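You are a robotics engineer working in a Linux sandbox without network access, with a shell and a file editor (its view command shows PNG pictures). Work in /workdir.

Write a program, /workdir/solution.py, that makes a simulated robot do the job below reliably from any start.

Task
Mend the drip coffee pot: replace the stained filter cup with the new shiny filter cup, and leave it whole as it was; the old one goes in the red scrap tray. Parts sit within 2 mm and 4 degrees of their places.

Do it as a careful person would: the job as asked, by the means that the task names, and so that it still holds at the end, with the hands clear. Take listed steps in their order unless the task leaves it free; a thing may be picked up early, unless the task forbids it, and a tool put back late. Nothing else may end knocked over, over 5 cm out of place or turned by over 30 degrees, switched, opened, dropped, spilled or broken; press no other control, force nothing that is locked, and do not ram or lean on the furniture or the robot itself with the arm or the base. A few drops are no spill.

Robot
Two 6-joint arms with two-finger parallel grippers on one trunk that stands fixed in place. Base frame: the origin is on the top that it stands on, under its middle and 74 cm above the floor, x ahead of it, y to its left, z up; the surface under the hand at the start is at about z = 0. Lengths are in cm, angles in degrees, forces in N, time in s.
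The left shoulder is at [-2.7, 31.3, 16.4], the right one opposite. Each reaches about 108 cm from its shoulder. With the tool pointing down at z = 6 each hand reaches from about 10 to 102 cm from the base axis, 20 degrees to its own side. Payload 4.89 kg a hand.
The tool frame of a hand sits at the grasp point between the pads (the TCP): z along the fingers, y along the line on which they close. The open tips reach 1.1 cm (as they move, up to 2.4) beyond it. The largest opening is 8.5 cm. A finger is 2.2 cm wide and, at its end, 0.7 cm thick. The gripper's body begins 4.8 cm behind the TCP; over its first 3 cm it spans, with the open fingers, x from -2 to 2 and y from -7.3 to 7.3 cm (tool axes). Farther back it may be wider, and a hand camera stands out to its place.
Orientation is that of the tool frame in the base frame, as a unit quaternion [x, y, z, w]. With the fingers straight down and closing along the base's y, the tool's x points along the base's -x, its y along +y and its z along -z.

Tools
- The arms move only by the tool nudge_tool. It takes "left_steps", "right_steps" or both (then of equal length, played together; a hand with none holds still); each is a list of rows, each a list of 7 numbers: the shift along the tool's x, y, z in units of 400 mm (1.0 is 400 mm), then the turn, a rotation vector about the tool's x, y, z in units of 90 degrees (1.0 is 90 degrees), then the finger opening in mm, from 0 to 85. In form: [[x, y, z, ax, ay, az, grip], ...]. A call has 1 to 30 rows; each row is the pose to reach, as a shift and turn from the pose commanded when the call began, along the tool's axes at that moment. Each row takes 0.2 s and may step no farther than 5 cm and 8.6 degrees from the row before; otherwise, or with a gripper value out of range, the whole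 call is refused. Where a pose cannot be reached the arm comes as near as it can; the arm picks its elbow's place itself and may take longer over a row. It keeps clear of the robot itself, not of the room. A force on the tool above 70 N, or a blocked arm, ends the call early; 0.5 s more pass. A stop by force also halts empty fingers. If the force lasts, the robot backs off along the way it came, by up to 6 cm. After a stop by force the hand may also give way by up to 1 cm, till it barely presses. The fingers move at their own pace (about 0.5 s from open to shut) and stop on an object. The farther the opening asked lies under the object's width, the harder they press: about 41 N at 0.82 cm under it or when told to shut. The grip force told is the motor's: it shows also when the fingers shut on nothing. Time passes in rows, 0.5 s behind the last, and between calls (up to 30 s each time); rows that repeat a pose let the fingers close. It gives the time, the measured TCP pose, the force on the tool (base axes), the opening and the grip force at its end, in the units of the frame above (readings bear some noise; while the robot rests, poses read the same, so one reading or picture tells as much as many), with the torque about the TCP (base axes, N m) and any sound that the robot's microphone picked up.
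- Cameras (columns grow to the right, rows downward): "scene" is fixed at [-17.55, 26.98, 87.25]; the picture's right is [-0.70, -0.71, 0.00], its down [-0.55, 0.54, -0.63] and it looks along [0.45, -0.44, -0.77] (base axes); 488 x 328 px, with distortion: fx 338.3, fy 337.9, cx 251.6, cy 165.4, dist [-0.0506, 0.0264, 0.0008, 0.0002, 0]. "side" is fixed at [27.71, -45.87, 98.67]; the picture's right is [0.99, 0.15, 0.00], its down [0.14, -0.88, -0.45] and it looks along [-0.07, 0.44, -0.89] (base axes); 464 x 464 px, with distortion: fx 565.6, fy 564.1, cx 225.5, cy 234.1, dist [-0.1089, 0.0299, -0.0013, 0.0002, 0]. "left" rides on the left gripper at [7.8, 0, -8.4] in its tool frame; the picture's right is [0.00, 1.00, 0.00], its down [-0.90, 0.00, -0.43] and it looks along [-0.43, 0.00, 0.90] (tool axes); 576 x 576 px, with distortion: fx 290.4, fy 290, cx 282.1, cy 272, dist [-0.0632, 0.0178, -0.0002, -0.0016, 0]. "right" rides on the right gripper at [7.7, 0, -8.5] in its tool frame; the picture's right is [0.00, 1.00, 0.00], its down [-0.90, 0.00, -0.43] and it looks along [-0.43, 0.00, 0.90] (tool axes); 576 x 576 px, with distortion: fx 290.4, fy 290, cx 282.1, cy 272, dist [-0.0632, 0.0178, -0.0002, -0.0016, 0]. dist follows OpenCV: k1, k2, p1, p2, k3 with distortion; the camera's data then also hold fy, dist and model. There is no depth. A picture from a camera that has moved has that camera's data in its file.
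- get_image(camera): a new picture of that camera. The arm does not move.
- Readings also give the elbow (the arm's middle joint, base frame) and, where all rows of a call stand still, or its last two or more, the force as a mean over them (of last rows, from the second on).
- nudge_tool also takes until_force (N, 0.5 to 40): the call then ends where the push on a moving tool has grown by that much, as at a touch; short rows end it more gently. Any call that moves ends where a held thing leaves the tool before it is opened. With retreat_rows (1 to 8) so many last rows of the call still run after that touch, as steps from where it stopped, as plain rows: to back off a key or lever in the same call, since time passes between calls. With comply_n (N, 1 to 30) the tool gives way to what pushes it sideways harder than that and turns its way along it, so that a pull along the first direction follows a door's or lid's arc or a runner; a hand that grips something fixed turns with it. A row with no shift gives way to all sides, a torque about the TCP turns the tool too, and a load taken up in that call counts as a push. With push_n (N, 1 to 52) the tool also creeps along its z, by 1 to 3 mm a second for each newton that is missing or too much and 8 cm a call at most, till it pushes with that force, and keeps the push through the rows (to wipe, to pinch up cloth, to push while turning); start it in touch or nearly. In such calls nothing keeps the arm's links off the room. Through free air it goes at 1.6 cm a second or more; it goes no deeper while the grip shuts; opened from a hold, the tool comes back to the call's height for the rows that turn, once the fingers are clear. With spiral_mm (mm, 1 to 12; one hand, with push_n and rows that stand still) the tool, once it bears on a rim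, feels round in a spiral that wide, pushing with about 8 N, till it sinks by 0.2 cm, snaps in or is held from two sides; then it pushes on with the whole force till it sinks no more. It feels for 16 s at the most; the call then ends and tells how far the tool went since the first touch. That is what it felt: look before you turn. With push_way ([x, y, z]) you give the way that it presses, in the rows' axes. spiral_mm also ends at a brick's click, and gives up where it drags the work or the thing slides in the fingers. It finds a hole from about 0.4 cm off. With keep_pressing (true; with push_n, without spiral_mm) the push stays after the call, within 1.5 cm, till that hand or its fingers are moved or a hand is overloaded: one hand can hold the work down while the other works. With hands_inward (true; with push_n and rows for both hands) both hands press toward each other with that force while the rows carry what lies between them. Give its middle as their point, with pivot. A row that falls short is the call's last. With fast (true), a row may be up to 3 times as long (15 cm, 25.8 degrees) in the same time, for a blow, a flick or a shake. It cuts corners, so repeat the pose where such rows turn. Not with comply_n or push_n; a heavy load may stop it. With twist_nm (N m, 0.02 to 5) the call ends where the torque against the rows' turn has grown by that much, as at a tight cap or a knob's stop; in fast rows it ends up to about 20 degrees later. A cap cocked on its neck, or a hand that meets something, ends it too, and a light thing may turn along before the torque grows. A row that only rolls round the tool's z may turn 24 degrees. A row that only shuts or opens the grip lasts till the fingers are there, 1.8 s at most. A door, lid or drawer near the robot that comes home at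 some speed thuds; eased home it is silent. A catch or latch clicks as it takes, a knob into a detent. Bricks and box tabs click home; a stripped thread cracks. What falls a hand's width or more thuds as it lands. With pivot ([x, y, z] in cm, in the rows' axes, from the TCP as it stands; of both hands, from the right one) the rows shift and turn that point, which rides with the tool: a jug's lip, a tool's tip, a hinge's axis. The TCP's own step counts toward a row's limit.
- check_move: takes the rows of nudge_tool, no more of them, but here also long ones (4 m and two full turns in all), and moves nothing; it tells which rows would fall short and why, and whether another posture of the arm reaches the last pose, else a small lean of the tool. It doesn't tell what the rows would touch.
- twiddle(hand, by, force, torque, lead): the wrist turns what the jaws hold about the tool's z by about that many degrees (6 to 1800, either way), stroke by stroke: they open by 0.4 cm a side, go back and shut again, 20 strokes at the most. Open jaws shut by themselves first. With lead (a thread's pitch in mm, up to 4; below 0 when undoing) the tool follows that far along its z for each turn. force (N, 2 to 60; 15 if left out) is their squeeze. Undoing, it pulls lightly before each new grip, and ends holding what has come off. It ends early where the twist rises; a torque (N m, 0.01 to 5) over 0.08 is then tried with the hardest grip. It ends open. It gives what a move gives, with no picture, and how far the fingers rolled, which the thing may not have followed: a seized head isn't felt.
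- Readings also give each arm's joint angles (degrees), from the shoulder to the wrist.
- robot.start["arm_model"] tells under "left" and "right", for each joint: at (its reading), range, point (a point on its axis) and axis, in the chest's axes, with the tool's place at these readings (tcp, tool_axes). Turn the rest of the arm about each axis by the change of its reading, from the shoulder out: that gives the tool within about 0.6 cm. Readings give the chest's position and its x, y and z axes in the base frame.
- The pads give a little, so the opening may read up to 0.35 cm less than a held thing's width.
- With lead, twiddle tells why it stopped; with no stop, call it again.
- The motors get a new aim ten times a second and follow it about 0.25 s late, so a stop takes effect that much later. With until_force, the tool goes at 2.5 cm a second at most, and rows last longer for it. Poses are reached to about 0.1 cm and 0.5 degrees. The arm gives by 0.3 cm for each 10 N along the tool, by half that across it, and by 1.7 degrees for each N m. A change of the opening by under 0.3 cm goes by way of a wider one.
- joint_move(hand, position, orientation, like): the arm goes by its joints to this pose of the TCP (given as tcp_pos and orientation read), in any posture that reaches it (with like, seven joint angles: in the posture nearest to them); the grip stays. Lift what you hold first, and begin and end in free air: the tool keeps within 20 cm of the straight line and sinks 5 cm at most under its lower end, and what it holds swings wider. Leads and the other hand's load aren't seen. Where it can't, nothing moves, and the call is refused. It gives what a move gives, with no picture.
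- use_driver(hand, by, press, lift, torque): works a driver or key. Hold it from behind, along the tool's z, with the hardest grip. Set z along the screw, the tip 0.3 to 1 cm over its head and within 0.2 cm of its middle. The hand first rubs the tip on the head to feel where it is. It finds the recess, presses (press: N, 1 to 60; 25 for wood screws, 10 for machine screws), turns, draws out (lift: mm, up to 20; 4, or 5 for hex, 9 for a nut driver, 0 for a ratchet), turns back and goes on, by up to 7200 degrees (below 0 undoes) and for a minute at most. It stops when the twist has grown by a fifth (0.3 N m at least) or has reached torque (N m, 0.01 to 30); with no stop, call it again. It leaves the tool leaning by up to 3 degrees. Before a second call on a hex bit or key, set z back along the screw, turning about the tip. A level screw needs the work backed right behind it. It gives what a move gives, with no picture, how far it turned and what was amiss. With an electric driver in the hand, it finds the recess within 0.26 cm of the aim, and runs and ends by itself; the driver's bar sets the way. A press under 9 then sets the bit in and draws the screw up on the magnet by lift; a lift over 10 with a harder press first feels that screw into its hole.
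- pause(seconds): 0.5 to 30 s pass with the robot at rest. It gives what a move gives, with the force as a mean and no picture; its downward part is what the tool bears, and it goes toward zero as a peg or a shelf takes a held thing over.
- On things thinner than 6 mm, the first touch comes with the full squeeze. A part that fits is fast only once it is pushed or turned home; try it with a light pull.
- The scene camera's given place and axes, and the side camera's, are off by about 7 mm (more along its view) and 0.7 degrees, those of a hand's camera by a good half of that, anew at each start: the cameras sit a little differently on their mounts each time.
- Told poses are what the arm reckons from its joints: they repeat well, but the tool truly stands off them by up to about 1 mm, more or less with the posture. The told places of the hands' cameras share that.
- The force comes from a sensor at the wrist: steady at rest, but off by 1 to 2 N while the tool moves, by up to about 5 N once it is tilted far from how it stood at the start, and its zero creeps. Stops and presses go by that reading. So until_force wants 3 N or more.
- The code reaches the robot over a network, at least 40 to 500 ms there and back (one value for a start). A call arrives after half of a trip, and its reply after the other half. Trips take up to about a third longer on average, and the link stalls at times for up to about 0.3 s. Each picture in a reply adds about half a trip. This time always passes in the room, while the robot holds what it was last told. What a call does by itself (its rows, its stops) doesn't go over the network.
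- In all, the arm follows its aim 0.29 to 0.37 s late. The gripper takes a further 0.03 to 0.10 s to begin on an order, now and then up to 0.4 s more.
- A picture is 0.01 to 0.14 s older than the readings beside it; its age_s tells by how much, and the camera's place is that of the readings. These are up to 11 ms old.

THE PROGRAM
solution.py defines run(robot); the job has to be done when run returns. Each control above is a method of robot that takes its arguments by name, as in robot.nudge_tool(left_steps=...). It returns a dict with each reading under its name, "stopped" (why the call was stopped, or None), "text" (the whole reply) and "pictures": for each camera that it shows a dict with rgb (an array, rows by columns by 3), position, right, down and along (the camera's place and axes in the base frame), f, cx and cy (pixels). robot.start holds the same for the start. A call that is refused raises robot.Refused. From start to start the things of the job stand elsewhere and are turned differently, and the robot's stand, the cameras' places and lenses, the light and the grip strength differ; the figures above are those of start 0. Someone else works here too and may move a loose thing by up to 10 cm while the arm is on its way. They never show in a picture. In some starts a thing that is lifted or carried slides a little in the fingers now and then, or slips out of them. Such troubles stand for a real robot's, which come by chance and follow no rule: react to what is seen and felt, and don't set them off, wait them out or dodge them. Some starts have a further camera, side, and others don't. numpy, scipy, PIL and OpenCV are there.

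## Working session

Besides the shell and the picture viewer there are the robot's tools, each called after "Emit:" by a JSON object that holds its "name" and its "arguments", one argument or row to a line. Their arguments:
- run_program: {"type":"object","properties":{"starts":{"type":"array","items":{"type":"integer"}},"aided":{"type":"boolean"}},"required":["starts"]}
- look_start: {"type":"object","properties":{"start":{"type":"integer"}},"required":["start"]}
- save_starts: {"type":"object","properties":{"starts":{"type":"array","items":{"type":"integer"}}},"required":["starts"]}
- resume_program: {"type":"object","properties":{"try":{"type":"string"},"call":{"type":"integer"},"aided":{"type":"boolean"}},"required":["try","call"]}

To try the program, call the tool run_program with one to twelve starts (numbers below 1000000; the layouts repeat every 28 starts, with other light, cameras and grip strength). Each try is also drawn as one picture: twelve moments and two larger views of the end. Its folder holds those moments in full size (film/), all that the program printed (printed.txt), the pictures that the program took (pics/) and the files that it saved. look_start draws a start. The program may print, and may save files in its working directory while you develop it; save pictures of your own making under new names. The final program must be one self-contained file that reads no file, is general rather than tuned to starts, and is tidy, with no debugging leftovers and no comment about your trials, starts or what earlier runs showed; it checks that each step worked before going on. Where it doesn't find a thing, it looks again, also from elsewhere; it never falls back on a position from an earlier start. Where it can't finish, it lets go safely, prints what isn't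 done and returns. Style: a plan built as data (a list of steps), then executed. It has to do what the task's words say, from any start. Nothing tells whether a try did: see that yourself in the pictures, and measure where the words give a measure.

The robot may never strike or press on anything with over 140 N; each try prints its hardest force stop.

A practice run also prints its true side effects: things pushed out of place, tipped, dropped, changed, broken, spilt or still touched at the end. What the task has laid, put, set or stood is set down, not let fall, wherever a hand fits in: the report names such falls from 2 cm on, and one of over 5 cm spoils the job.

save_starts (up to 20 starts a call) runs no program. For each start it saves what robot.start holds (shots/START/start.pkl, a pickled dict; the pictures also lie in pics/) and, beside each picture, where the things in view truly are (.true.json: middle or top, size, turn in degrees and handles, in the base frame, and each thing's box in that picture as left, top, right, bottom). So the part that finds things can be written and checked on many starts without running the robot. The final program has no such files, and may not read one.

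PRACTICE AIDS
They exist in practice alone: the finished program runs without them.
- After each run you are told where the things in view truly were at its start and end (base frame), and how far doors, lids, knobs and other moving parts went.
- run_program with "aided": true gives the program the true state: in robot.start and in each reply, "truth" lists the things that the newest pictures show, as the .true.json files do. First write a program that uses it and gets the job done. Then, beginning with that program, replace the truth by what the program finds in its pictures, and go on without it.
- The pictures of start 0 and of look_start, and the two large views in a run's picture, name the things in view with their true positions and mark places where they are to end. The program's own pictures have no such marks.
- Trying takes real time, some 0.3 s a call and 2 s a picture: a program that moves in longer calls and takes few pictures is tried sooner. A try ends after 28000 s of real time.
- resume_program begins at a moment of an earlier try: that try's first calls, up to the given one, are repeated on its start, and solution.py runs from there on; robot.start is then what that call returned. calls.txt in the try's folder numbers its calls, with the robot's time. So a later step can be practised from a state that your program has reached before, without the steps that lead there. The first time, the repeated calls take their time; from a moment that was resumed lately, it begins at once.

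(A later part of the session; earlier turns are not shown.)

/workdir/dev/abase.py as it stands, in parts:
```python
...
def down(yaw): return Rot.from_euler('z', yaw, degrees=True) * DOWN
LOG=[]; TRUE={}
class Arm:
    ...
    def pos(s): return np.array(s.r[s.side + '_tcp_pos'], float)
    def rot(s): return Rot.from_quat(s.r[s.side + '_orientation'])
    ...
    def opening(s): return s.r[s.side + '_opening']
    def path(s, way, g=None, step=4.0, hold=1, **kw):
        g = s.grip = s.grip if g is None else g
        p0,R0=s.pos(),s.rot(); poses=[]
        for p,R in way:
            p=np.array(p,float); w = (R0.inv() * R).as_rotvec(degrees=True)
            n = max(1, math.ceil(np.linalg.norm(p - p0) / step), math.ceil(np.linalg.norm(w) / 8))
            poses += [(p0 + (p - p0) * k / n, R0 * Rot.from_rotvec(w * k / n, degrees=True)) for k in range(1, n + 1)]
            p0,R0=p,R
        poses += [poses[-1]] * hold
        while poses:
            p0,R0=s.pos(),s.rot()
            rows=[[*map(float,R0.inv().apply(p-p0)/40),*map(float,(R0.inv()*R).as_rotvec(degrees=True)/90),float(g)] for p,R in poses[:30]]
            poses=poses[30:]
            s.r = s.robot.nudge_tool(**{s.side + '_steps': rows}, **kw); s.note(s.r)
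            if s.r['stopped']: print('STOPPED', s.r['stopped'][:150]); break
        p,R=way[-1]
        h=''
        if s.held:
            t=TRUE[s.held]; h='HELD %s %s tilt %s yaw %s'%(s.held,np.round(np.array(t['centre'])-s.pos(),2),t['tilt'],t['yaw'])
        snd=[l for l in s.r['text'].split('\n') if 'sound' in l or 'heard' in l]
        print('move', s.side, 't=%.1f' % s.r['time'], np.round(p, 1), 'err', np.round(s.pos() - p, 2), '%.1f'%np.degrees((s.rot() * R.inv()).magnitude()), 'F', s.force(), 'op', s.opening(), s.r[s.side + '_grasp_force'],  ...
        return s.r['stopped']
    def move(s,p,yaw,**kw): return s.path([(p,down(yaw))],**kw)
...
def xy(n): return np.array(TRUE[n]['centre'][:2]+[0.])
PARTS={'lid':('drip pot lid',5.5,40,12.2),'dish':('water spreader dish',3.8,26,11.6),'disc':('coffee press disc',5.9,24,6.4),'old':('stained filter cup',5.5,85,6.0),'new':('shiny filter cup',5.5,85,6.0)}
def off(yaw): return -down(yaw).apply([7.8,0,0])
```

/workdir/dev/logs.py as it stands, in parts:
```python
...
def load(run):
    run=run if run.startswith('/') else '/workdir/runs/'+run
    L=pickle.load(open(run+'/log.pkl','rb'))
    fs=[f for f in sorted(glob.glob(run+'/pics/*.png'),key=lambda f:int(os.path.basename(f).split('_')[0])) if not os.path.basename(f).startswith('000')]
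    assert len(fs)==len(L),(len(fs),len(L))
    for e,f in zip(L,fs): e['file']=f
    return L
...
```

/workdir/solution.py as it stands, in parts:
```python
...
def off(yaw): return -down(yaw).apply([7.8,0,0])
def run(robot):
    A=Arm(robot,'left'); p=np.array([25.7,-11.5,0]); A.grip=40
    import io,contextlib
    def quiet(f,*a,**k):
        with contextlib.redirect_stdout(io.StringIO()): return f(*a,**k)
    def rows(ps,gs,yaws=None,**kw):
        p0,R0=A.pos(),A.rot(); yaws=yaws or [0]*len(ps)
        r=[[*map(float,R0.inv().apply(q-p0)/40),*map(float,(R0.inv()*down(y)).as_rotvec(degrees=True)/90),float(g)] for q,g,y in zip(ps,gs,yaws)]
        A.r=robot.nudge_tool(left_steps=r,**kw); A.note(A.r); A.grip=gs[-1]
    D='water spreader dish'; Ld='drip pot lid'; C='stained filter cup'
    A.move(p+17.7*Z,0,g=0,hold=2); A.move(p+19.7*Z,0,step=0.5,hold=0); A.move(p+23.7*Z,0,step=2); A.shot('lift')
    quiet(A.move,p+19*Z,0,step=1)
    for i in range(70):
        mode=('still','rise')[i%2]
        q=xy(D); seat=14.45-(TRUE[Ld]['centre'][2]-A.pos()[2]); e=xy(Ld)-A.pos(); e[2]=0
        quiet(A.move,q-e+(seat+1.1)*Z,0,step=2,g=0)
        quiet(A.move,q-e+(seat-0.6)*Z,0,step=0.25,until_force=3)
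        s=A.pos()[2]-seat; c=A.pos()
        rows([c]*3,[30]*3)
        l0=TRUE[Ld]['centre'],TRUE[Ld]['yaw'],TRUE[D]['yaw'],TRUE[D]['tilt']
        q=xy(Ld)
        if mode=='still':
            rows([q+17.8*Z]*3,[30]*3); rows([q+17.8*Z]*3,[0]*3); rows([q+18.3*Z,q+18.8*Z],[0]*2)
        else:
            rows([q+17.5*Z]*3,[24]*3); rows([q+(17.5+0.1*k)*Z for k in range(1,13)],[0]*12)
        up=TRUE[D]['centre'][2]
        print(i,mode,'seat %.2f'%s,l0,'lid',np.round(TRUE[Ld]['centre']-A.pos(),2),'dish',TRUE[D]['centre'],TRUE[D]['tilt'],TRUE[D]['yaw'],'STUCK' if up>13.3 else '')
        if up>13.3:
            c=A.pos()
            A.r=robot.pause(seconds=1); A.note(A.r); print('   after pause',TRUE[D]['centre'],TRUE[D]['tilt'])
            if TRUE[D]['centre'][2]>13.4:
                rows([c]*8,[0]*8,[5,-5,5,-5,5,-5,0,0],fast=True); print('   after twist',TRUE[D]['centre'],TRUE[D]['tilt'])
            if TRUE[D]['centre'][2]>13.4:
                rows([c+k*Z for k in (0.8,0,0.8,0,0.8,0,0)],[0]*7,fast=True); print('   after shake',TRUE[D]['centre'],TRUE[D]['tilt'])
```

View /workdir/pics/t.png

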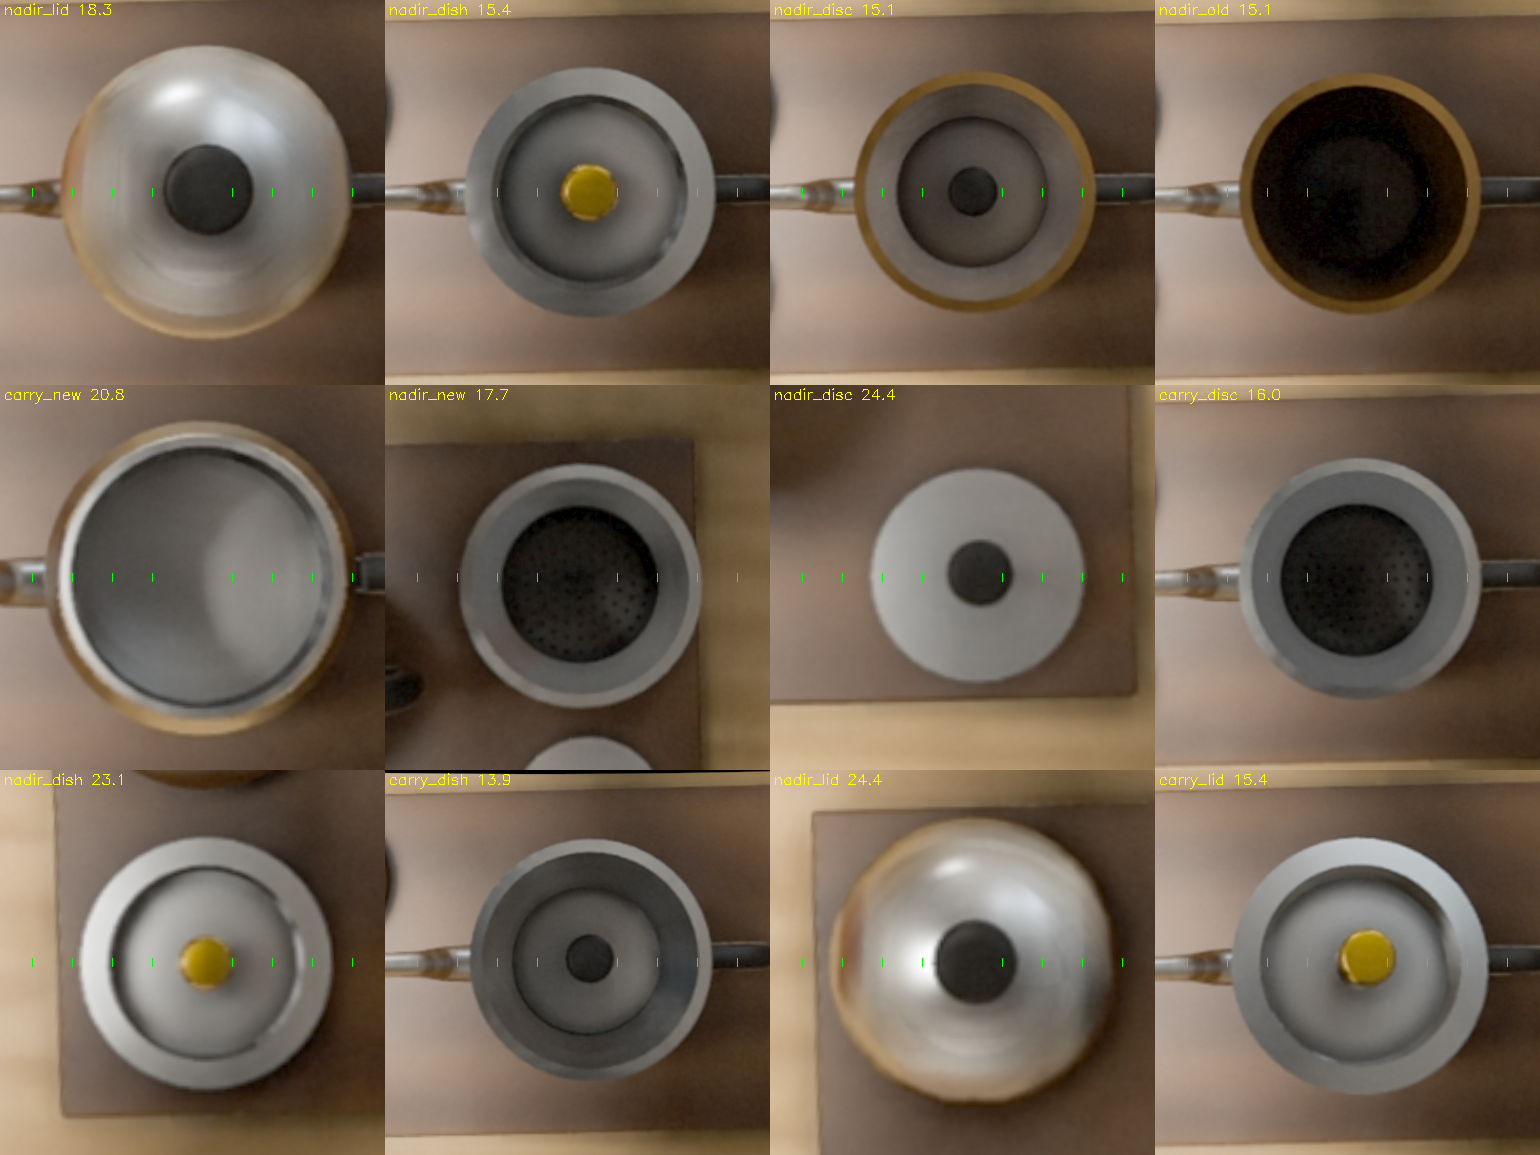

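```bash
cd /workdir; cat > dev/v1.py <<'E'
import math
from collections import namedtuple
import cv2
import numpy as np
from scipy.optimize import least_squares
from scipy.spatial.transform import Rotation as Rot
UP=np.array([0,0,1.])
Ring=namedtuple('Ring','radius height side',defaults=[0])   # side: +1 near side only, -1 far side only
SHAPES={
 'lid':[Ring(3.5,0.3,1),Ring(0.9,4.5,-1)],
 'dish':[Ring(3.1,1.4),Ring(2.35,1.4),Ring(0.64,2.6,-1)],
 'disc':[Ring(2.6,0.2),Ring(0.7,5.0,-1)],
 'cup':[Ring(3.0,6.8),Ring(2.7,6.8),Ring(2.7,0.3),Ring(3.8,1.8)],
 'pot':[Ring(3.5,6.8),Ring(3.2,6.8)],
}
class View:
    def __init__(self, picture, mount=np.zeros(6)):
        self.picture=picture
        self.rgb = np.ascontiguousarray(picture['rgb'])
        self.matrix = np.array([[picture['f'], 0, picture['cx']], [0, picture.get('fy', picture['f']), picture['cy']], [0, 0, 1.0]])
        self.dist = np.array(picture.get('dist', [0] * 5), float)
        self.remount(mount)
        self.tone=cv2.GaussianBlur(np.sqrt(self.rgb.astype(np.float32)+8),(0,0),0.7)
        gx,gy=(cv2.Sobel(cv2.GaussianBlur(self.tone,(0,0),0.7),cv2.CV_32F,*d,scale=1/8) for d in ((1,0),(0,1)))
        t=np.dstack([(gx*gx-gy*gy).mean(2),(2*gx*gy).mean(2),(gx*gx+gy*gy).mean(2)])
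        self.edges=t[...,:2]/(t[...,2:]+0.12**2)
    def remount(self,mount):
        told = np.array([self.picture[k] for k in ('right', 'down', 'along')], float).T
        self.axes = told @ Rot.from_rotvec(mount[3:], degrees=True).as_matrix()
        self.eye = np.array(self.picture['position'], float) + told @ mount[:3]
    def project(self, points):
        c = (points - self.eye) @ self.axes
        depth = np.maximum(c[..., 2], 1e-3)
        x, y = c[..., 0] / depth, c[..., 1] / depth
        r2 = np.minimum(x * x + y * y, 4.0)
        k1, k2, p1, p2, k3 = self.dist
        s = 1 + r2 * (k1 + r2 * (k2 + r2 * k3))
        u = x * s + 2 * p1 * x * y + p2 * (r2 + 2 * x * x)
        v = y * s + p1 * (r2 + 2 * y * y) + 2 * p2 * x * y
        return np.stack([u * self.matrix[0, 0] + self.matrix[0, 2], v * self.matrix[1, 1] + self.matrix[1, 2]], -1)
    def ground(self,pixels,z):
        n=cv2.undistortPoints(np.array(pixels,float).reshape(-1,1,2),self.matrix,self.dist).reshape(-1,2)
        d=np.c_[n,np.ones(len(n))]@self.axes.T
        return self.eye+d*((z-self.eye[2])/d[:,2])[:,None]
    def read(self,img,uv):
        uv=np.clip(uv,-9,9999).astype(np.float32)
        return cv2.remap(img,uv[...,0],uv[...,1],cv2.INTER_LINEAR)
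    def plan(self,c,z,half,res,img=None):
        a=np.arange(-round(half/res),round(half/res)+1)*res
        X,Y=np.meshgrid(c[0]+a,c[1]+a,indexing='ij')
        P=np.stack([X,Y,np.full_like(X,z)],-1)
        return self.read(self.rgb if img is None else img,self.project(P)),P

def ring_points(shape,count):
    """Points round each ring in the part's frame, their outward directions and the ring that each belongs to."""
    pts,out,idx=[],[],[]
    for i,r in enumerate(shape):
        n=int(count*(0.5+r.radius/6))
        a=(np.arange(n)+0.5)*2*np.pi/n; d=np.c_[np.cos(a),np.sin(a),0*a]
        pts.append(r.radius*d+r.height*UP); out.append(d); idx+= [i]*n
    return np.vstack(pts),np.vstack(out),np.array(idx)

def in_sight(shape,pts,out,idx,eye):
    """Which ring points the part itself leaves in sight from eye (..., 3), given in the part's frame."""
    sight=eye[...,None,:]-pts
    radius,_,side=np.array(shape)[idx].T
    facing=(sight*out).sum(-1)/sight[...,2]
    seen=(side==0)|((side>0)&(facing>-0.3))|((side<0)&(facing<0.02))
    for ring in shape:
        rise=ring.height-pts[:,2]
        across=np.linalg.norm((pts+sight*(rise/sight[...,2])[...,None])[...,:2],axis=-1)
        seen&=(rise<=0.01)|np.where(ring.radius>=radius,across<ring.radius-0.2,across>ring.radius+0.2)
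    return seen

def outline(view,shape,foot,turn,count):
    pts,out,idx=ring_points(shape,count)
    R=turn.as_matrix()
    seen=in_sight(shape,pts,out,idx,(view.eye-foot)@R)
    P=foot[...,None,:]+pts@R.T
    uv=view.project(P)
    t=view.project(P+0.01*np.cross(UP,out)@R.T)-uv
    n=np.stack([t[...,1],-t[...,0]],-1); n/=np.linalg.norm(n,axis=-1,keepdims=True)+1e-9
    return pts,idx,seen,uv,n

LEVEL=Rot.identity()
def match(view,shape,feet,turn=LEVEL,mask=None):
    pts,idx,seen,uv,n=outline(view,shape,feet,turn,32)
    if mask is not None: seen&=mask(feet[:,None]+turn.apply(pts))
    e=view.read(view.edges,uv)
    g=e[...,0]*(n[...,0]**2-n[...,1]**2)+e[...,1]*2*n[...,0]*n[...,1]
    return (g*seen).sum(-1)/np.maximum(seen.sum(-1),12)

def search(view,shape,centre,half,step,turn=LEVEL,mask=None):
    a=np.arange(-round(half/step),round(half/step)+1)*step
    feet=centre+np.stack(np.meshgrid(a,a,[0.]),-1).reshape(-1,3)
    s=np.concatenate([match(view,shape,feet[i:i+2000],turn,mask) for i in range(0,len(feet),2000)])
    return feet,s

def trace(view,shape,foot,turn,reach,mask=None):
    """The picture's edge nearest to each ring point in sight: (part points, pixels, normals, weights, ring)."""
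    pts,idx,seen,uv,n=outline(view,shape,foot,turn,96)
    if mask is not None: seen&=mask(foot+turn.apply(pts))
    h,w=view.rgb.shape[:2]
    seen&=(uv>reach+3).all(-1)&(uv<np.array([w,h])-reach-4).all(-1)
    pts,idx,uv,n=pts[seen],idx[seen],uv[seen],n[seen]
    if not len(pts): return pts,uv,n,np.zeros(0),idx
    s=np.arange(-reach-1,reach+1.01,0.25)
    t=np.stack([-n[:,1],n[:,0]],-1)
    prof=sum(view.read(view.tone,(uv+k*t)[:,None]+s[:,None]*n[:,None]) for k in (-1,0,1))/3
    prof=prof**2
    g=np.sqrt(((prof[:,4:]-prof[:,:-4])**2).mean(-1)); s=s[2:-2]
    rel=g/(2*np.sqrt(prof[:,2:-2].mean(-1)))
    peak=(g[:,1:-1]>=g[:,:-2])&(g[:,1:-1]>g[:,2:])
    strength=rel[:,1:-1]**2/(rel[:,1:-1]**2+0.2**2)
    sc=peak*strength*np.exp(-0.5*(s[1:-1]/(0.7*reach))**2)
    k=sc.argmax(1); r=np.arange(len(k))
    a,b,c=g[r,k],g[r,k+1],g[r,k+2]
    off=s[k+1]+0.25*np.clip(0.5*(a-c)/np.minimum(a-2*b+c,-1e-6),-1,1)
    return pts,uv+off[:,None]*n,n,strength[r,k]*peak[r,k],idx

def misfit(view,edge,foot,turn):
    pts,uv,n,w,_=edge
    return np.sqrt(w)*((view.project(foot+turn.apply(pts))-uv)*n).sum(-1)

def tilted(t): return Rot.from_rotvec([t[0],t[1],0],degrees=True)
def fit(views,shape,foot,tilt=(0,0),give=(9,9,.01,.01,.01),mask=None,reaches=(3.5,2.5,2)):
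    x0=np.r_[foot,tilt]; x=x0.copy()
    for reach in reaches:
        edges=[trace(v,shape,x[:3],tilted(x[3:]),reach,mask) for v in views]
        def f(x):
            r=np.concatenate([misfit(v,e,x[:3],tilted(x[3:])) for v,e in zip(views,edges)])
            return np.r_[np.sign(r)*0.5*np.sqrt(np.log1p((r/0.5)**2)),(x-x0)/give]
        x=least_squares(f,x,x_scale=[.1,.1,.1,1,1],max_nfev=15).x
    good=[]
    for v,e in zip(views,edges):
        good.append(e[3]*(np.abs(misfit(v,e,x[:3],tilted(x[3:])))<0.9*np.sqrt(e[3])))
    return x,float(np.concatenate(good).sum()/max(20,len(np.concatenate(good)))),edges
E
cat > /tmp/t.py <<'E'
import sys,pickle,json,time; sys.path.insert(0,'dev')
from v1 import *; from logs import *
np.set_printoptions(precision=2,suppress=True,linewidth=200)
L=load('008_start17')
N={'lid':'drip pot lid','dish':'water spreader dish','disc':'coffee press disc','old':'stained filter cup','new':'shiny filter cup','pot':'drip pot'}
obs=[]
for i,k in [(1,'lid'),(1,'new'),(2,'lid'),(3,'lid'),(4,'lid'),(2,'new'),(3,'new'),(4,'new'),(5,'new'),(5,'lid'),(6,'lid'),(12,'dish'),(13,'dish'),(19,'old'),(19,'disc'),(20,'old'),(26,'old'),(27,'old'),(37,'pot'),(33,'pot'),(33,'new'),(34,'new'),(33,'disc'),(40,'disc'),(41,'disc'),(44,'new'),(47,'dish'),(48,'dish'),(48,'lid'),(51,'new'),(51,'disc'),(54,'lid'),(55,'lid'),(58,'dish')]:
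    e=L[i]; T={t['name']:t for t in e['truth']}; t=T.get(N[k])
    if t is None: print('no',i,k); continue
    v=View(pic(e)); f=np.r_[t['centre'][:2],t['foot_top_z'][0]]; sh=SHAPES.get(k,SHAPES['cup'])
    t0=time.time(); feet,s=search(v,sh,f+[0.33,0.21,0],8,0.15); b=feet[s.argmax()]; t1=time.time()
    far=s[np.linalg.norm(feet-f,axis=1)>1.5].max()
    x,q,ed=fit([v],sh,b)
    print(i,e['tag'],k,'search',b-f,'%.2f vs %.2f'%(s.max(),far),'fit',x[:3]-f,'q %.2f'%q,'%.2f %.2f s'%(t1-t0,time.time()-t1))
    obs.append((i,k,f,x))
pickle.dump(obs,open('/tmp/obs.pkl','wb'))
E
python /tmp/t.py
```

```text
1 over lid search [0.03 0.36 0.  ] 0.73 vs 0.32 fit [ 0.03  0.33 -0.  ] q 0.67 0.15 0.03 s
1 over new search [0.03 0.51 0.  ] 0.86 vs 0.35 fit [0.02 0.46 0.  ] q 0.88 0.54 0.03 s
2 cal lid search [0.03 0.36 0.  ] 0.82 vs 0.32 fit [ 0.01  0.32 -0.  ] q 0.74 0.18 0.04 s
3 cal lid search [-0.27  0.06  0.  ] 0.88 vs 0.41 fit [-0.26  0.13 -0.  ] q 0.90 0.18 0.04 s
4 cal lid search [0.18 0.06 0.  ] 0.85 vs 0.31 fit [ 0.21  0.03 -0.  ] q 0.71 0.18 0.04 s
2 cal new search [0.03 0.51 0.  ] 0.91 vs 0.29 fit [0.05 0.46 0.01] q 0.92 0.61 0.02 s
3 cal new search [-0.27  0.36  0.  ] 0.85 vs 0.31 fit [-0.28  0.24  0.  ] q 0.87 0.60 0.02 s
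4 cal new search [0.33 0.06 0.  ] 0.91 vs 0.37 fit [0.26 0.09 0.01] q 0.93 0.63 0.02 s
5 nadir_lid new search [0.03 0.51 0.  ] 0.83 vs 0.30 fit [-0.01  0.46  0.01] q 0.86 0.51 0.02 s
5 nadir_lid lid search [0.03 0.36 0.  ] 0.72 vs 0.29 fit [-0.01  0.35 -0.  ] q 0.49 0.14 0.03 s
6 hover_lid lid search [0.03 0.36 0.  ] 0.80 vs 0.33 fit [-0.01  0.32 -0.  ] q 0.76 0.14 0.03 s
12 nadir_dish dish search [0.03 0.36 0.  ] 0.75 vs 0.31 fit [0.   0.33 0.01] q 0.51 0.24 0.03 s
13 hover_dish dish search [0.03 0.36 0.  ] 0.73 vs 0.31 fit [-0.02  0.31  0.01] q 0.47 0.29 0.03 s
19 nadir_disc old search [0.03 0.36 0.  ] 0.85 vs 0.27 fit [-0.01  0.29  0.02] q 0.84 0.51 0.02 s
19 nadir_disc disc search [0.03 0.21 0.  ] 0.81 vs 0.30 fit [-0.02  0.26  0.  ] q 0.66 0.13 0.03 s
20 hover_disc old search [0.03 0.36 0.  ] 0.75 vs 0.21 fit [0.03 0.31 0.02] q 0.67 0.54 0.03 s
26 nadir_old old search [0.03 0.36 0.  ] 0.66 vs 0.21 fit [0.03 0.3  0.01] q 0.67 0.60 0.02 s
27 hover_old old search [0.18 0.36 0.  ] 0.74 vs 0.21 fit [0.11 0.3  0.02] q 0.69 0.55 0.02 s
37 carry_new pot search [-0.12  0.21  0.  ] 0.85 vs 0.30 fit [-0.12  0.22  0.  ] q 0.56 0.18 0.03 s
33 nadir_new pot search [0.18 0.06 0.  ] 0.94 vs 0.51 fit [ 0.18 -0.09  0.01] q 0.65 0.22 0.03 s
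33 nadir_new new search [0.18 0.06 0.  ] 0.91 vs 0.29 fit [0.23 0.09 0.01] q 0.92 0.57 0.02 s
34 hover_new new search [0.18 0.06 0.  ] 0.71 vs 0.24 fit [0.24 0.   0.02] q 0.72 0.56 0.03 s
33 nadir_new disc search [0.18 0.06 0.  ] 0.87 vs 0.50 fit [ 0.17  0.11 -0.  ] q 0.71 0.13 0.03 s
40 nadir_disc disc search [-0.12  0.36  0.  ] 0.95 vs 0.36 fit [-0.05  0.36  0.  ] q 0.94 0.15 0.04 s
41 hover_disc disc search [0.03 0.36 0.  ] 0.86 vs 0.31 fit [-0.02  0.4  -0.  ] q 0.55 0.15 0.03 s
44 carry_disc new search [0.03 0.36 0.  ] 0.83 vs 0.23 fit [0.04 0.3  0.01] q 0.89 0.60 0.03 s
47 nadir_dish dish search [0.03 0.21 0.  ] 0.86 vs 0.35 fit [0.01 0.29 0.  ] q 0.74 0.29 0.02 s
48 hover_dish dish search [0.03 0.36 0.  ] 0.81 vs 0.36 fit [0.06 0.32 0.01] q 0.55 0.27 0.02 s
48 hover_dish lid search [0.03 0.21 0.  ] 0.89 vs 0.41 fit [0.01 0.24 0.  ] q 0.60 0.14 0.03 s
51 carry_dish new search [-0.12  0.36  0.  ] 0.77 vs 0.25 fit [-0.06  0.32  0.02] q 0.82 0.48 0.02 s
51 carry_dish disc search [0.03 0.36 0.  ] 0.74 vs 0.28 fit [-0.02  0.36  0.  ] q 0.67 0.12 0.03 s
54 nadir_lid lid search [0.03 0.36 0.  ] 0.90 vs 0.31 fit [-0.04  0.25 -0.  ] q 0.74 0.15 0.05 s
55 hover_lid lid search [0.03 0.21 0.  ] 0.85 vs 0.35 fit [ 0.02  0.21 -0.  ] q 0.61 0.13 0.03 s
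58 carry_lid dish search [0.03 0.51 0.  ] 0.62 vs 0.28 fit [-0.03  0.51 -0.  ] q 0.38 0.26 0.03 s
```

```bash
cd /workdir; python - <<'E'
s=open('dev/abase.py').read()
s=s[:s.index('def run')] if 'def run' in s else s
s=s.replace("print('move', s.side,","print(len(LOG),'move', s.side,")
s+='''
def run(robot):
    L, R = Arm(robot, 'left'), Arm(robot, 'right')
    tr=TRUE.get('red scrap tray',{}).get('centre') or TRUE['scrap']['top']; tray=np.array([tr[0],tr[1],0.])
    A=L if tray[1]>0 else R; sg=1 if A is L else -1
    p=A.pos(); A.path([([p[0],p[1],max(p[2],38)],down(0)),(tray+[7,-sg*15,38],down(0))]); A.shot('survey')
    pot=xy('drip pot lid')
    if A is L:
        R.r=L.r; p=R.pos(); a0=math.atan2(p[1]+42,p[0]-6)
        way=[([p[0],p[1],42],down(0))]
        for a in np.linspace(a0,math.radians(-120),8): way.append(([6+48*math.cos(a),-42+48*math.sin(a),42],down(math.degrees(a-a0))))
        R.path(way); L.r=R.r
    else:
        L.r=R.r; p=L.pos(); d=p[:2]-[6,42]; d/=np.linalg.norm(d); L.path([([p[0],p[1],45],down(0)),([*([6,42]+63*d),45],down(0))]); R.r=L.r
    A.move(pot+[3,0,33],0); A.shot('over')
    pot=xy('drip pot lid')
    A.move(pot+22*Z,0); A.move(pot+22*Z,90); A.shot('cal')
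    A.path([(pot+22*Z,down(0)),(pot+22*Z,down(-90))]); A.shot('cal')
    A.move(pot+22*Z,0); A.shot('cal')
    a=math.radians(TRUE['coffee board']['yaw']); u=np.array([math.cos(a),math.sin(a),0]); v=np.cross(Z,u); b=xy('coffee board')
    spots={'lid':b-12.5*u+4*v,'dish':b-12.5*u-4*v,'disc':b+12.5*u-4.8*v}
    last={}
    def watch(tag):
        for n,t in TRUE.items():
            if 'tilt' in t and n!=A.held:
                c=np.array(t['centre'])
                if n in last and np.linalg.norm(c-last[n])>0.6: print('SHIFT',tag,n,last[n],c,t['tilt'],t['yaw'])
                last[n]=c
            else: last.pop(n,None)
    def shot(tag): A.shot(tag); watch(tag)
    def pick(k,foot,yaw=0):
        n,tcp,g,_=PARTS[k]; z=foot+tcp
        p=xy(n) if n in TRUE else xy('drip pot')
        hi=max(z+4.5,20.5 if foot>2 else 18)
        c=A.pos(); top=max(c[2],hi,20)
        A.path([(np.r_[c[:2],top],A.rot()),(p+off(yaw)+top*Z,down(yaw)),(p+off(yaw)+hi*Z,down(yaw))],g=85); shot('nadir_'+k)
        for i in range(3):
            p=xy(n); h=max(z+4,17 if foot>2 else 0)
            A.path([(p+hi*Z,down(yaw)),(p+h*Z,down(yaw))],g=g); shot('hover_'+k)
            if np.linalg.norm(xy(n)-p)<0.25: break
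            print('MOVED',n,p,xy(n)); A.move(p+hi*Z,yaw)
        p=xy(n); z=TRUE[n]['foot_top_z'][0]+tcp
        if k=='lid':
            A.move(p+(z-0.2)*Z,yaw,step=0.5,until_force=5); A.move(p+(z+1)*Z,yaw,g=0,step=0.1); A.held=n; shot('grip_'+k)
        else:
            A.move(p+z*Z,yaw,step=0.5,until_force=5)
            A.move(p+z*Z,yaw,g=0,hold=2); A.held=n; shot('grip_'+k)
        A.move(p+(z+2)*Z,yaw,step=0.5,hold=0)
        if k=='lid' and foot>2: A.move(p+(z+4.5)*Z,yaw,step=1); shot('peek_lid')
        A.move(p+(16+tcp)*Z,yaw,step=2.5); shot('lift_'+k)
        return A.opening()>0.6
    def put(k,p,foot,clear,track=None,yaw=0):
        n,tcp,g,_=PARTS[k]; z=foot+tcp; hi=A.pos()[2]
        A.move(p+off(yaw)+hi*Z,yaw,step=3); shot('carry_'+k)
        if A.opening()<0.6: return False
        if track: p=xy(track)
        d=xy(n)-A.pos(); d[2]=0
        A.path([(p-d+hi*Z,down(yaw)),(p-d+(z+clear)*Z,down(yaw))],step=2.5); shot('above_'+k)
        if A.opening()<0.6: return False
        if track: p=xy(track)
        for t in range(6):
            d=xy(n)-A.pos(); d[2]=0; z=A.pos()[2]-(TRUE[n]['foot_top_z'][0]-foot)
            A.move(p-d+(z+clear)*Z,yaw,hold=0)
            A.move(p-d+(z-0.6)*Z,yaw,step=0.25,until_force=4)
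            print('SEAT',k,round(A.pos()[2]-z,2),A.r[A.side+'_torque'])
            if A.pos()[2]-z<0.3 or foot<2: break
            clear=A.pos()[2]-z+0.5; A.move(A.pos()+0.5*Z,yaw)
            if track: p=xy(track)
            p=p+0.06*np.array([math.cos(t*2.4),math.sin(t*2.4),0])
        shot('down_'+k)
        q=A.pos(); A.move(q,yaw,g=g,hold=2); A.held=None
        A.move(np.r_[q[:2],max(z+5,17 if foot>2 else 0)],yaw,step=1.5)
        return True
    def fail():
        print('LOST'); A.held=None; c=A.pos()
        A.move(np.r_[c[:2],24],0,g=85); A.shot('lost'); A.move(pot+[3,0,30],0); A.shot('lost'); A.move(pot+[3,0,30],-90); A.shot('lost')
        for t in TRUE.values():
            if 'tilt' in t: print(t['name'],t['centre'],t['tilt'])
    for k in ('lid','dish','disc'):
        if not(pick(k,PARTS[k][3]) and put(k,spots[k],0.8,1.5)): return fail()
    if not(pick('old',6.0) and put('old',xy('red scrap tray'),0.4,3.5,'red scrap tray')): return fail()
    for k,clear,track in (('new',2.6,'drip pot'),('disc',7.3,'shiny filter cup'),('dish',2.2,'shiny filter cup'),('lid',3.0,'water spreader dish')):
        if not(pick(k,0.8,-90 if k=='new' else 0) and put(k,xy(track),PARTS[k][3],clear,track)): return fail()
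    pot=xy('drip pot lid')
    A.move(pot+22*Z,0,g=85); A.shot('end')
    A.move(pot+off(0)+22*Z,0); A.shot('end')
'''
s=s.replace("'lid':('drip pot lid',5.5,40,12.2)","'lid':('drip pot lid',5.5,28,12.2)")
open('dev/aided2.py','w').write(s); open('solution.py','w').write(s)
E
```

```text
(no output)
```

Emit:
{"name": "run_program", "arguments": {
  "starts": [1,2,3,4,6,7,8,9,10,11],
  "aided": true
}}

```text
start 1: the program ran to its end; ended at 263 s after 172 calls; force stops 0; side effects: none; picture: runs/013_start1/film.png
truly, at the start (base frame, cm): drip pot middle [15.7, -11.6, 4.2], turned -90.0 degrees; shiny filter cup middle [18.7, -23.9, 4.2], turned 180.0 degrees; drip pot lid middle [15.7, -11.5, 14.5], turned -90.0 degrees; stained filter cup middle [15.7, -11.5, 9.4], turned -90.0 degrees; scrap top [15.7, 18.9, 0.4], turned -115.0 degrees; dial middle [70.0, -14.0, 20.8], turned to 0.0 degrees (shut 0.0, open 355.0); kitchen timer middle [70.0, -14.0, 17.7], turned 0.0 degrees; kitchen scale middle [73.0, -40.0, 16.9], turned 0.0 degrees; kitchen scale tare button middle [78.5, -48.6, 17.9], slid to -0.0 (shut 0.0, open 0.2); empty can middle [87.0, -10.0, 21.9], turned 0.0 degrees; drip coffee pot leaflet middle [38.6, -19.9, 13.3], turned -85.0 degrees; empty can middle [84.0, -23.0, 21.9], turned 0.0 degrees
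truly, at the end (base frame, cm): drip pot middle [15.7, -11.6, 4.2], turned -90.0 degrees; shiny filter cup middle [15.7, -11.6, 9.4], turned -90.0 degrees; drip pot lid middle [15.7, -11.7, 14.5], turned -90.0 degrees; stained filter cup middle [15.7, 18.9, 3.8], turned -90.0 degrees; scrap top [15.7, 18.9, 0.4], turned -115.0 degrees; drip coffee pot leaflet middle [38.6, -19.9, 13.3], turned -85.0 degrees; coffee board middle [15.7, -11.5, 0.4], turned -90.0 degrees; red scrap tray middle [15.7, 18.9, 1.4], turned -115.0 degrees
truly, parts that move: dial turns from 0 (shut) to 355 (open) degrees: 0 at the start, 0 to 0 on the way, 0 at the end; kitchen scale tare button slides from 0 (shut) to 2 (open) mm: -0 at the start, -0 to -0 on the way, -0 at the end; bag clip jaw turns from 0 (shut) to 110 (open) degrees: -0 at the start, -0 to -0 on the way, -0 at the end
64] 0.3 F [-0.1 -0.3  1.3] op 1.28 29.0 j1 65.6 HELD water spreader dish [-0.03  0.06 -2.49] tilt 0 yaw -91.0 
SEAT dish 0.04 [0.0, 0.0, 0.05]
55 move left t=228.4 [ 15.7 -11.7  15.4] err [0.   0.01 0.  ] 0.5 F [0.1 0.  0.5] op 2.65 0.0 j1 65.4 HELD water spreader dish [-0.03  0.05 -2.49] tilt 0 yaw -91.0 
55 move left t=230.2 [ 15.7 -11.7  20.4] err [-0.07 -0.01 -0.03] 0.2 F [-0.4 -0.1 -0.2] op 2.65 0.1 j1 65.6  
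55 move left t=233.1 [27.6  1.  18. ] err [-0.05  0.09  0.06] 0.2 F [-0.3 -0.1  0. ] op 8.51 0.1 j1 45.3  
56 move left t=235.3 [19.8  1.  10.3] err [ 0.05 -0.09 -0.03] 0.1 F [-0.2 -0.2  0.2] op 2.81 0.0 j1 53.4  
57 move left t=238.4 [19.8  1.   6.1] err [-0.01  0.04  0.  ] 0.1 F [-0.4 -0.3  0. ] op 2.81 0.1 j1 53.3  
57 move left t=242.3 [19.8  1.   7.3] err [ 0.01  0.03 -0.03] 0.5 F [-0.4 -0.1 -0.8] op 1.8 28.7 j1 53.5  
58 move left t=244.0 [19.8  1.   8.3] err [ 0.   -0.06  0.03] 0.1 F [-0.3 -0.4 -0.9] op 1.8 29.2 j1 53.4 HELD drip pot lid [-0.1  -0.04 -3.03] tilt 0 yaw -90.0 
58 move left t=246.3 [19.8  1.  21.5] err [-0.04  0.05  0.  ] 0.1 F [-0.3 -0.3 -0.8] op 1.8 28.9 j1 53.3 HELD drip pot lid [-0.06 -0.05 -3.1 ] tilt 0 yaw -90.0 
59 move left t=248.6 [ 23.5 -11.6  21.5] err [ 0.1   0.03 -0.01] 0.1 F [-0.1  0.2 -0.5] op 1.8 28.6 j1 58.0 HELD drip pot lid [ 0.   -0.03 -3.09] tilt 0 yaw -90.0 
60 move left t=250.9 [ 15.7 -11.6  20.7] err [-0.05 -0.02  0.01] 0.1 F [-0.1 -0.3 -0.1] op 1.8 28.1 j1 65.5 HELD drip pot lid [-0.05 -0.01 -3.01] tilt 0 yaw -90.0 
61 move left t=252.4 [ 15.8 -11.6  20.5] err [ 0.04  0.02 -0.02] 0.3 F [-0.5 -0.4 -0.2] op 1.8 28.7 j1 65.5 HELD drip pot lid [-0.09 -0.03 -3.09] tilt 0 yaw -90.0 
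STOPPED stopped in row 15 (left hand): the force on the tool changed by as much as was asked; the commanded pose now lies on the row's line, as far along as t
61 move left t=256.2 [ 15.8 -11.6  16.9] err [ 0.03 -0.07  0.57] 0.1 F [-0.1 -0.6  0.6] op 1.8 28.6 j1 65.5 HELD drip pot lid [-0.08  0.06 -3.08] tilt 0 yaw -90.0 
SEAT lid -0.03 [0.12, -0.03, 0.02]
62 move left t=257.9 [ 15.8 -11.7  17.5] err [0. 0. 0.] 0.1 F [-0.1 -0.5  0. ] op 2.81 0.1 j1 65.4 HELD drip pot lid [-0.08 -0.04 -2.98] tilt 0 yaw -90.0 
62 move left t=259.7 [ 15.8 -11.7  22.5] err [-0.02 -0.01 -0.01] 0.5 F [-0.1 -0.1 -0.5] op 2.81 0.0 j1 65.4  
62 move left t=261.0 [ 15.7 -11.7  22. ] err [ 0.07  0.03 -0.01] 0.3 F [-0.2 -0.5  0.1] op 8.51 0.2 j1 65.5  
63 move left t=262.8 [ 23.5 -11.7  22. ] err [0.   0.03 0.04] 0.5 F [-0.4 -0.2  0. ] op 8.51 0.1 j1 58.3

start 2: the program ran to its end; ended at 282 s after 177 calls; force stops 0; side effects: none; picture: runs/013_start2/film.png
truly, at the start (base frame, cm): drip pot middle [20.7, -11.6, 4.2], turned -90.0 degrees; shiny filter cup middle [23.7, -23.9, 4.2], turned -180.0 degrees; drip pot lid middle [20.7, -11.5, 14.5], turned -90.0 degrees; stained filter cup middle [20.7, -11.5, 9.4], turned -90.0 degrees; scrap top [22.2, 14.0, 0.4], turned -92.0 degrees; drip coffee pot leaflet middle [44.2, -16.6, 13.3], turned -97.0 degrees; kitchen scale middle [78.0, -40.0, 16.9], turned 0.0 degrees; dial middle [75.0, -14.0, 20.8], turned to 0.0 degrees (shut 0.0, open 355.0); coffee board middle [20.7, -11.5, 0.4], turned -90.0 degrees; red scrap tray middle [22.2, 14.0, 1.4], turned -92.0 degrees; kitchen timer middle [75.0, -14.0, 17.7], turned 0.0 degrees
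truly, at the end (base frame, cm): drip pot middle [20.7, -11.6, 4.2], turned -90.0 degrees; shiny filter cup middle [20.8, -11.6, 9.4], turned -94.0 degrees; drip pot lid middle [20.8, -11.7, 14.5], turned -90.0 degrees; stained filter cup middle [22.2, 13.9, 3.8], turned -98.0 degrees; scrap top [22.2, 14.0, 0.4], turned -92.0 degrees; drip coffee pot leaflet middle [44.2, -16.6, 13.3], turned -97.0 degrees; coffee board middle [20.7, -11.5, 0.4], turned -90.0 degrees; red scrap tray middle [22.2, 14.0, 1.4], turned -92.0 degrees
truly, parts that move: dial turns from 0 (shut) to 355 (open) degrees: 0 at the start, 0 to 0 on the way, 0 at the end; bag clip jaw turns from 0 (shut) to 110 (open) degrees: -0 at the start, -0 to -0 on the way, -0 at the end
0.1 -0.2 -0.3] op 2.85 0.1 j1 48.2  
57 move left t=255.4 [24.7  0.9  7.3] err [-0.01  0.01  0.02] 0.6 F [ 0.5 -0.7 -1.6] op 1.79 21.0 j1 48.4  
58 move left t=257.1 [24.7  0.9  8.3] err [-0.02  0.02  0.  ] 0.5 F [ 0.9  0.5 -1.7] op 1.79 20.9 j1 48.4 HELD drip pot lid [ 0.02 -0.02 -3.  ] tilt 0 yaw -90.0 
58 move left t=259.4 [24.7  0.9 21.5] err [ 0.07  0.05 -0.03] 0.3 F [ 0.6  0.3 -1. ] op 1.79 20.5 j1 48.1 HELD drip pot lid [ 0.03  0.05 -3.07] tilt 0 yaw -90.0 
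59 move left t=262.1 [ 28.6 -11.7  21.5] err [ 0.02  0.   -0.02] 0.3 F [ 0.3  1.  -0.8] op 1.79 20.5 j1 53.8 HELD drip pot lid [-0.02  0.   -3.05] tilt 0 yaw -90.0 
60 move left t=264.6 [ 20.8 -11.7  20.7] err [ 0.   -0.05  0.01] 0.4 F [ 0.3 -0.1  0.9] op 1.79 20.8 j1 60.7 HELD drip pot lid [-0.02  0.05 -3.01] tilt 0 yaw -90.0 
61 move left t=266.1 [ 20.8 -11.8  20.5] err [ 0.02  0.02 -0.01] 0.2 F [ 1.1 -0.7  1. ] op 1.79 20.5 j1 60.7 HELD drip pot lid [ 0.06 -0.07 -3.1 ] tilt 0 yaw -90.0 
STOPPED stopped in row 12 (left hand): the force on the tool changed by as much as was asked; the commanded pose now lies on the row's line, as far along as t
61 move left t=269.3 [ 20.8 -11.8  16.9] err [ 0.04 -0.01  1.31] 0.2 F [0.6 0.  0. ] op 1.79 20.7 j1 60.6 HELD drip pot lid [-0.06  0.06 -3.02] tilt 2 yaw -90.0 
SEAT lid 0.71 [0.0, 0.07, 0.01]
61 move left t=270.6 [ 20.9 -11.8  18.7] err [-0.01 -0.03  0.07] 0.6 F [-0.1  0.4 -1.1] op 1.79 20.8 j1 60.8 HELD drip pot lid [ 0.05  0.09 -3.09] tilt 2 yaw -90.0 
61 move left t=271.7 [ 20.8 -11.7  18.9] err [-0.02 -0.01 -0.03] 0.4 F [ 0.7  0.1 -0.8] op 1.79 21.2 j1 60.7 HELD drip pot lid [ 0.01  0.   -3.07] tilt 2 yaw -90.0 
STOPPED stopped in row 9 (left hand): the force on the tool changed by as much as was asked; the commanded pose now lies on the row's line, as far along as th
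61 move left t=274.2 [ 20.8 -11.7  17.1] err [-0.02 -0.03  0.44] 0.3 F [ 0.3  0.3 -0.8] op 1.79 21.4 j1 60.7 HELD drip pot lid [ 0.01  0.02 -3.03] tilt 0 yaw -90.0 
SEAT lid -0.16 [-0.04, 0.05, 0.01]
62 move left t=276.1 [ 20.8 -11.7  17.5] err [ 0.    0.   -0.03] 0.3 F [ 0.   0.4 -0.5] op 2.85 0.1 j1 60.7 HELD drip pot lid [ 0.01  0.02 -3.  ] tilt 0 yaw -90.0 
62 move left t=278.1 [ 20.8 -11.7  22.7] err [-0.01  0.01  0.01] 0.4 F [ 0.1 -0.3 -1.1] op 2.85 0.1 j1 60.7  
62 move left t=280.1 [ 20.8 -11.7  22. ] err [ 0.    0.   -0.01] 0.3 F [-0.3  0.3 -0.8] op 8.51 0.1 j1 60.7  
63 move left t=282.0 [ 28.6 -11.7  22. ] err [ 0.01 -0.01  0.03] 0.5 F [ 0.4  0.1 -0.1] op 8.51 0.1 j1 54.0

start 3: the program ran to its end; ended at 263 s after 176 calls; force stops 0; side effects: none; picture: runs/013_start3/film.png
truly, at the start (base frame, cm): drip pot middle [39.3, -3.4, 4.2], turned 90.0 degrees; shiny filter cup middle [36.3, 8.9, 4.2], turned 0.0 degrees; drip pot lid middle [39.3, -3.5, 14.5], turned 90.0 degrees; stained filter cup middle [39.3, -3.5, 9.4], turned 90.0 degrees; scrap top [37.3, -33.1, 0.4], turned 109.0 degrees; red scrap tray middle [37.3, -33.1, 1.4], turned 109.0 degrees
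truly, at the end (base frame, cm): drip pot middle [39.3, -3.1, 4.2], turned 89.0 degrees; shiny filter cup middle [39.4, -3.2, 9.4], turned 85.0 degrees; drip pot lid middle [39.4, -3.2, 14.5], turned 90.0 degrees; stained filter cup middle [37.4, -33.0, 3.8], turned 90.0 degrees; scrap top [37.3, -33.1, 0.4], turned 109.0 degrees; coffee board middle [39.3, -3.5, 0.4], turned 90.0 degrees; drip coffee pot leaflet middle [17.1, -1.9, 13.3], turned 88.0 degrees; red scrap tray middle [37.3, -33.1, 1.4], turned 109.0 degrees
truly, parts that move: bag clip jaw turns from 0 (shut) to 110 (open) degrees: -0 at the start, -0 to -0 on the way, -0 at the end
6] 0.4 F [-0.3  0.1  0.7] op 1.29 41.8 j1 34.1 HELD water spreader dish [-0.1   0.05 -2.52] tilt 0 yaw 90.0 
SEAT dish -0.04 [-0.01, -0.03, 0.02]
55 move right t=227.7 [39.5 -3.2 15.4] err [ 0.   -0.01  0.  ] 0.3 F [-0.4  0.5  0.2] op 2.65 0.2 j1 33.9 HELD water spreader dish [-0.1   0.06 -2.52] tilt 0 yaw 90.0 
55 move right t=229.6 [39.5 -3.2 20.5] err [0.09 0.05 0.02] 0.5 F [-0.3  0.4  0.1] op 2.65 0.1 j1 34.2  
55 move right t=232.7 [ 43.2 -15.9  18. ] err [-0.13 -0.07 -0.11] 0.5 F [-0.3  0.5  0.1] op 8.5 0.0 j1 17.7  
56 move right t=234.9 [ 35.4 -15.9  10.3] err [0.01 0.04 0.03] 0.3 F [-0.7  0.2  0.1] op 2.85 0.1 j1 21.7  
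57 move right t=238.1 [ 35.4 -15.9   6.1] err [ 0.08 -0.04 -0.03] 0.3 F [-0.2  0.5  0.3] op 2.85 0.0 j1 21.5  
57 move right t=241.9 [ 35.4 -15.9   7.3] err [-0.01  0.04  0.03] 0.4 F [-0.5  0.4 -0.8] op 1.79 41.4 j1 21.7  
58 move right t=243.5 [ 35.4 -15.9   8.3] err [-0.08 -0.03  0.01] 0.5 F [-0.4  0.  -0.4] op 1.79 41.7 j1 21.8 HELD drip pot lid [-0.12  0.03 -3.01] tilt 0 yaw 90.0 
58 move right t=245.8 [ 35.4 -15.9  21.5] err [ 0.03  0.07 -0.04] 0.4 F [ 0.4  0.7 -0.4] op 1.79 41.9 j1 21.9 HELD drip pot lid [-0.13  0.03 -3.06] tilt 0 yaw 90.0 
59 move right t=248.3 [47.2 -3.2 21.5] err [ 0.01  0.02 -0.06] 0.3 F [-0.5  0.  -0.1] op 1.79 41.9 j1 29.5 HELD drip pot lid [-0.11  0.08 -3.  ] tilt 0 yaw 90.0 
60 move right t=250.6 [39.5 -3.2 20.7] err [0.   0.03 0.07] 0.3 F [0.1 0.4 0.3] op 1.79 41.7 j1 34.0 HELD drip pot lid [-0.11  0.05 -3.07] tilt 0 yaw 90.0 
61 move right t=252.0 [39.5 -3.2 20.5] err [-0.02 -0.05 -0.04] 0.5 F [-0.4  0.4 -0.3] op 1.79 42.3 j1 33.9 HELD drip pot lid [-0.09  0.   -3.03] tilt 0 yaw 90.0 
STOPPED stopped in row 16 (right hand): the force on the tool changed by as much as was asked; the commanded pose now lies on the row's line, as far along as 
61 move right t=255.8 [39.5 -3.2 16.9] err [ 0.01 -0.03  0.61] 0.3 F [-0.5  0.3  1. ] op 1.79 41.5 j1 33.9 HELD drip pot lid [-0.12  0.08 -3.08] tilt 0 yaw 90.0 
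SEAT lid 0.01 [-0.06, -0.11, 0.02]
62 move right t=257.5 [39.5 -3.3 17.5] err [0. 0. 0.] 0.3 F [-0.9  0.5  0.3] op 2.77 0.1 j1 33.9 HELD drip pot lid [-0.12  0.08 -2.98] tilt 0 yaw 90.0 
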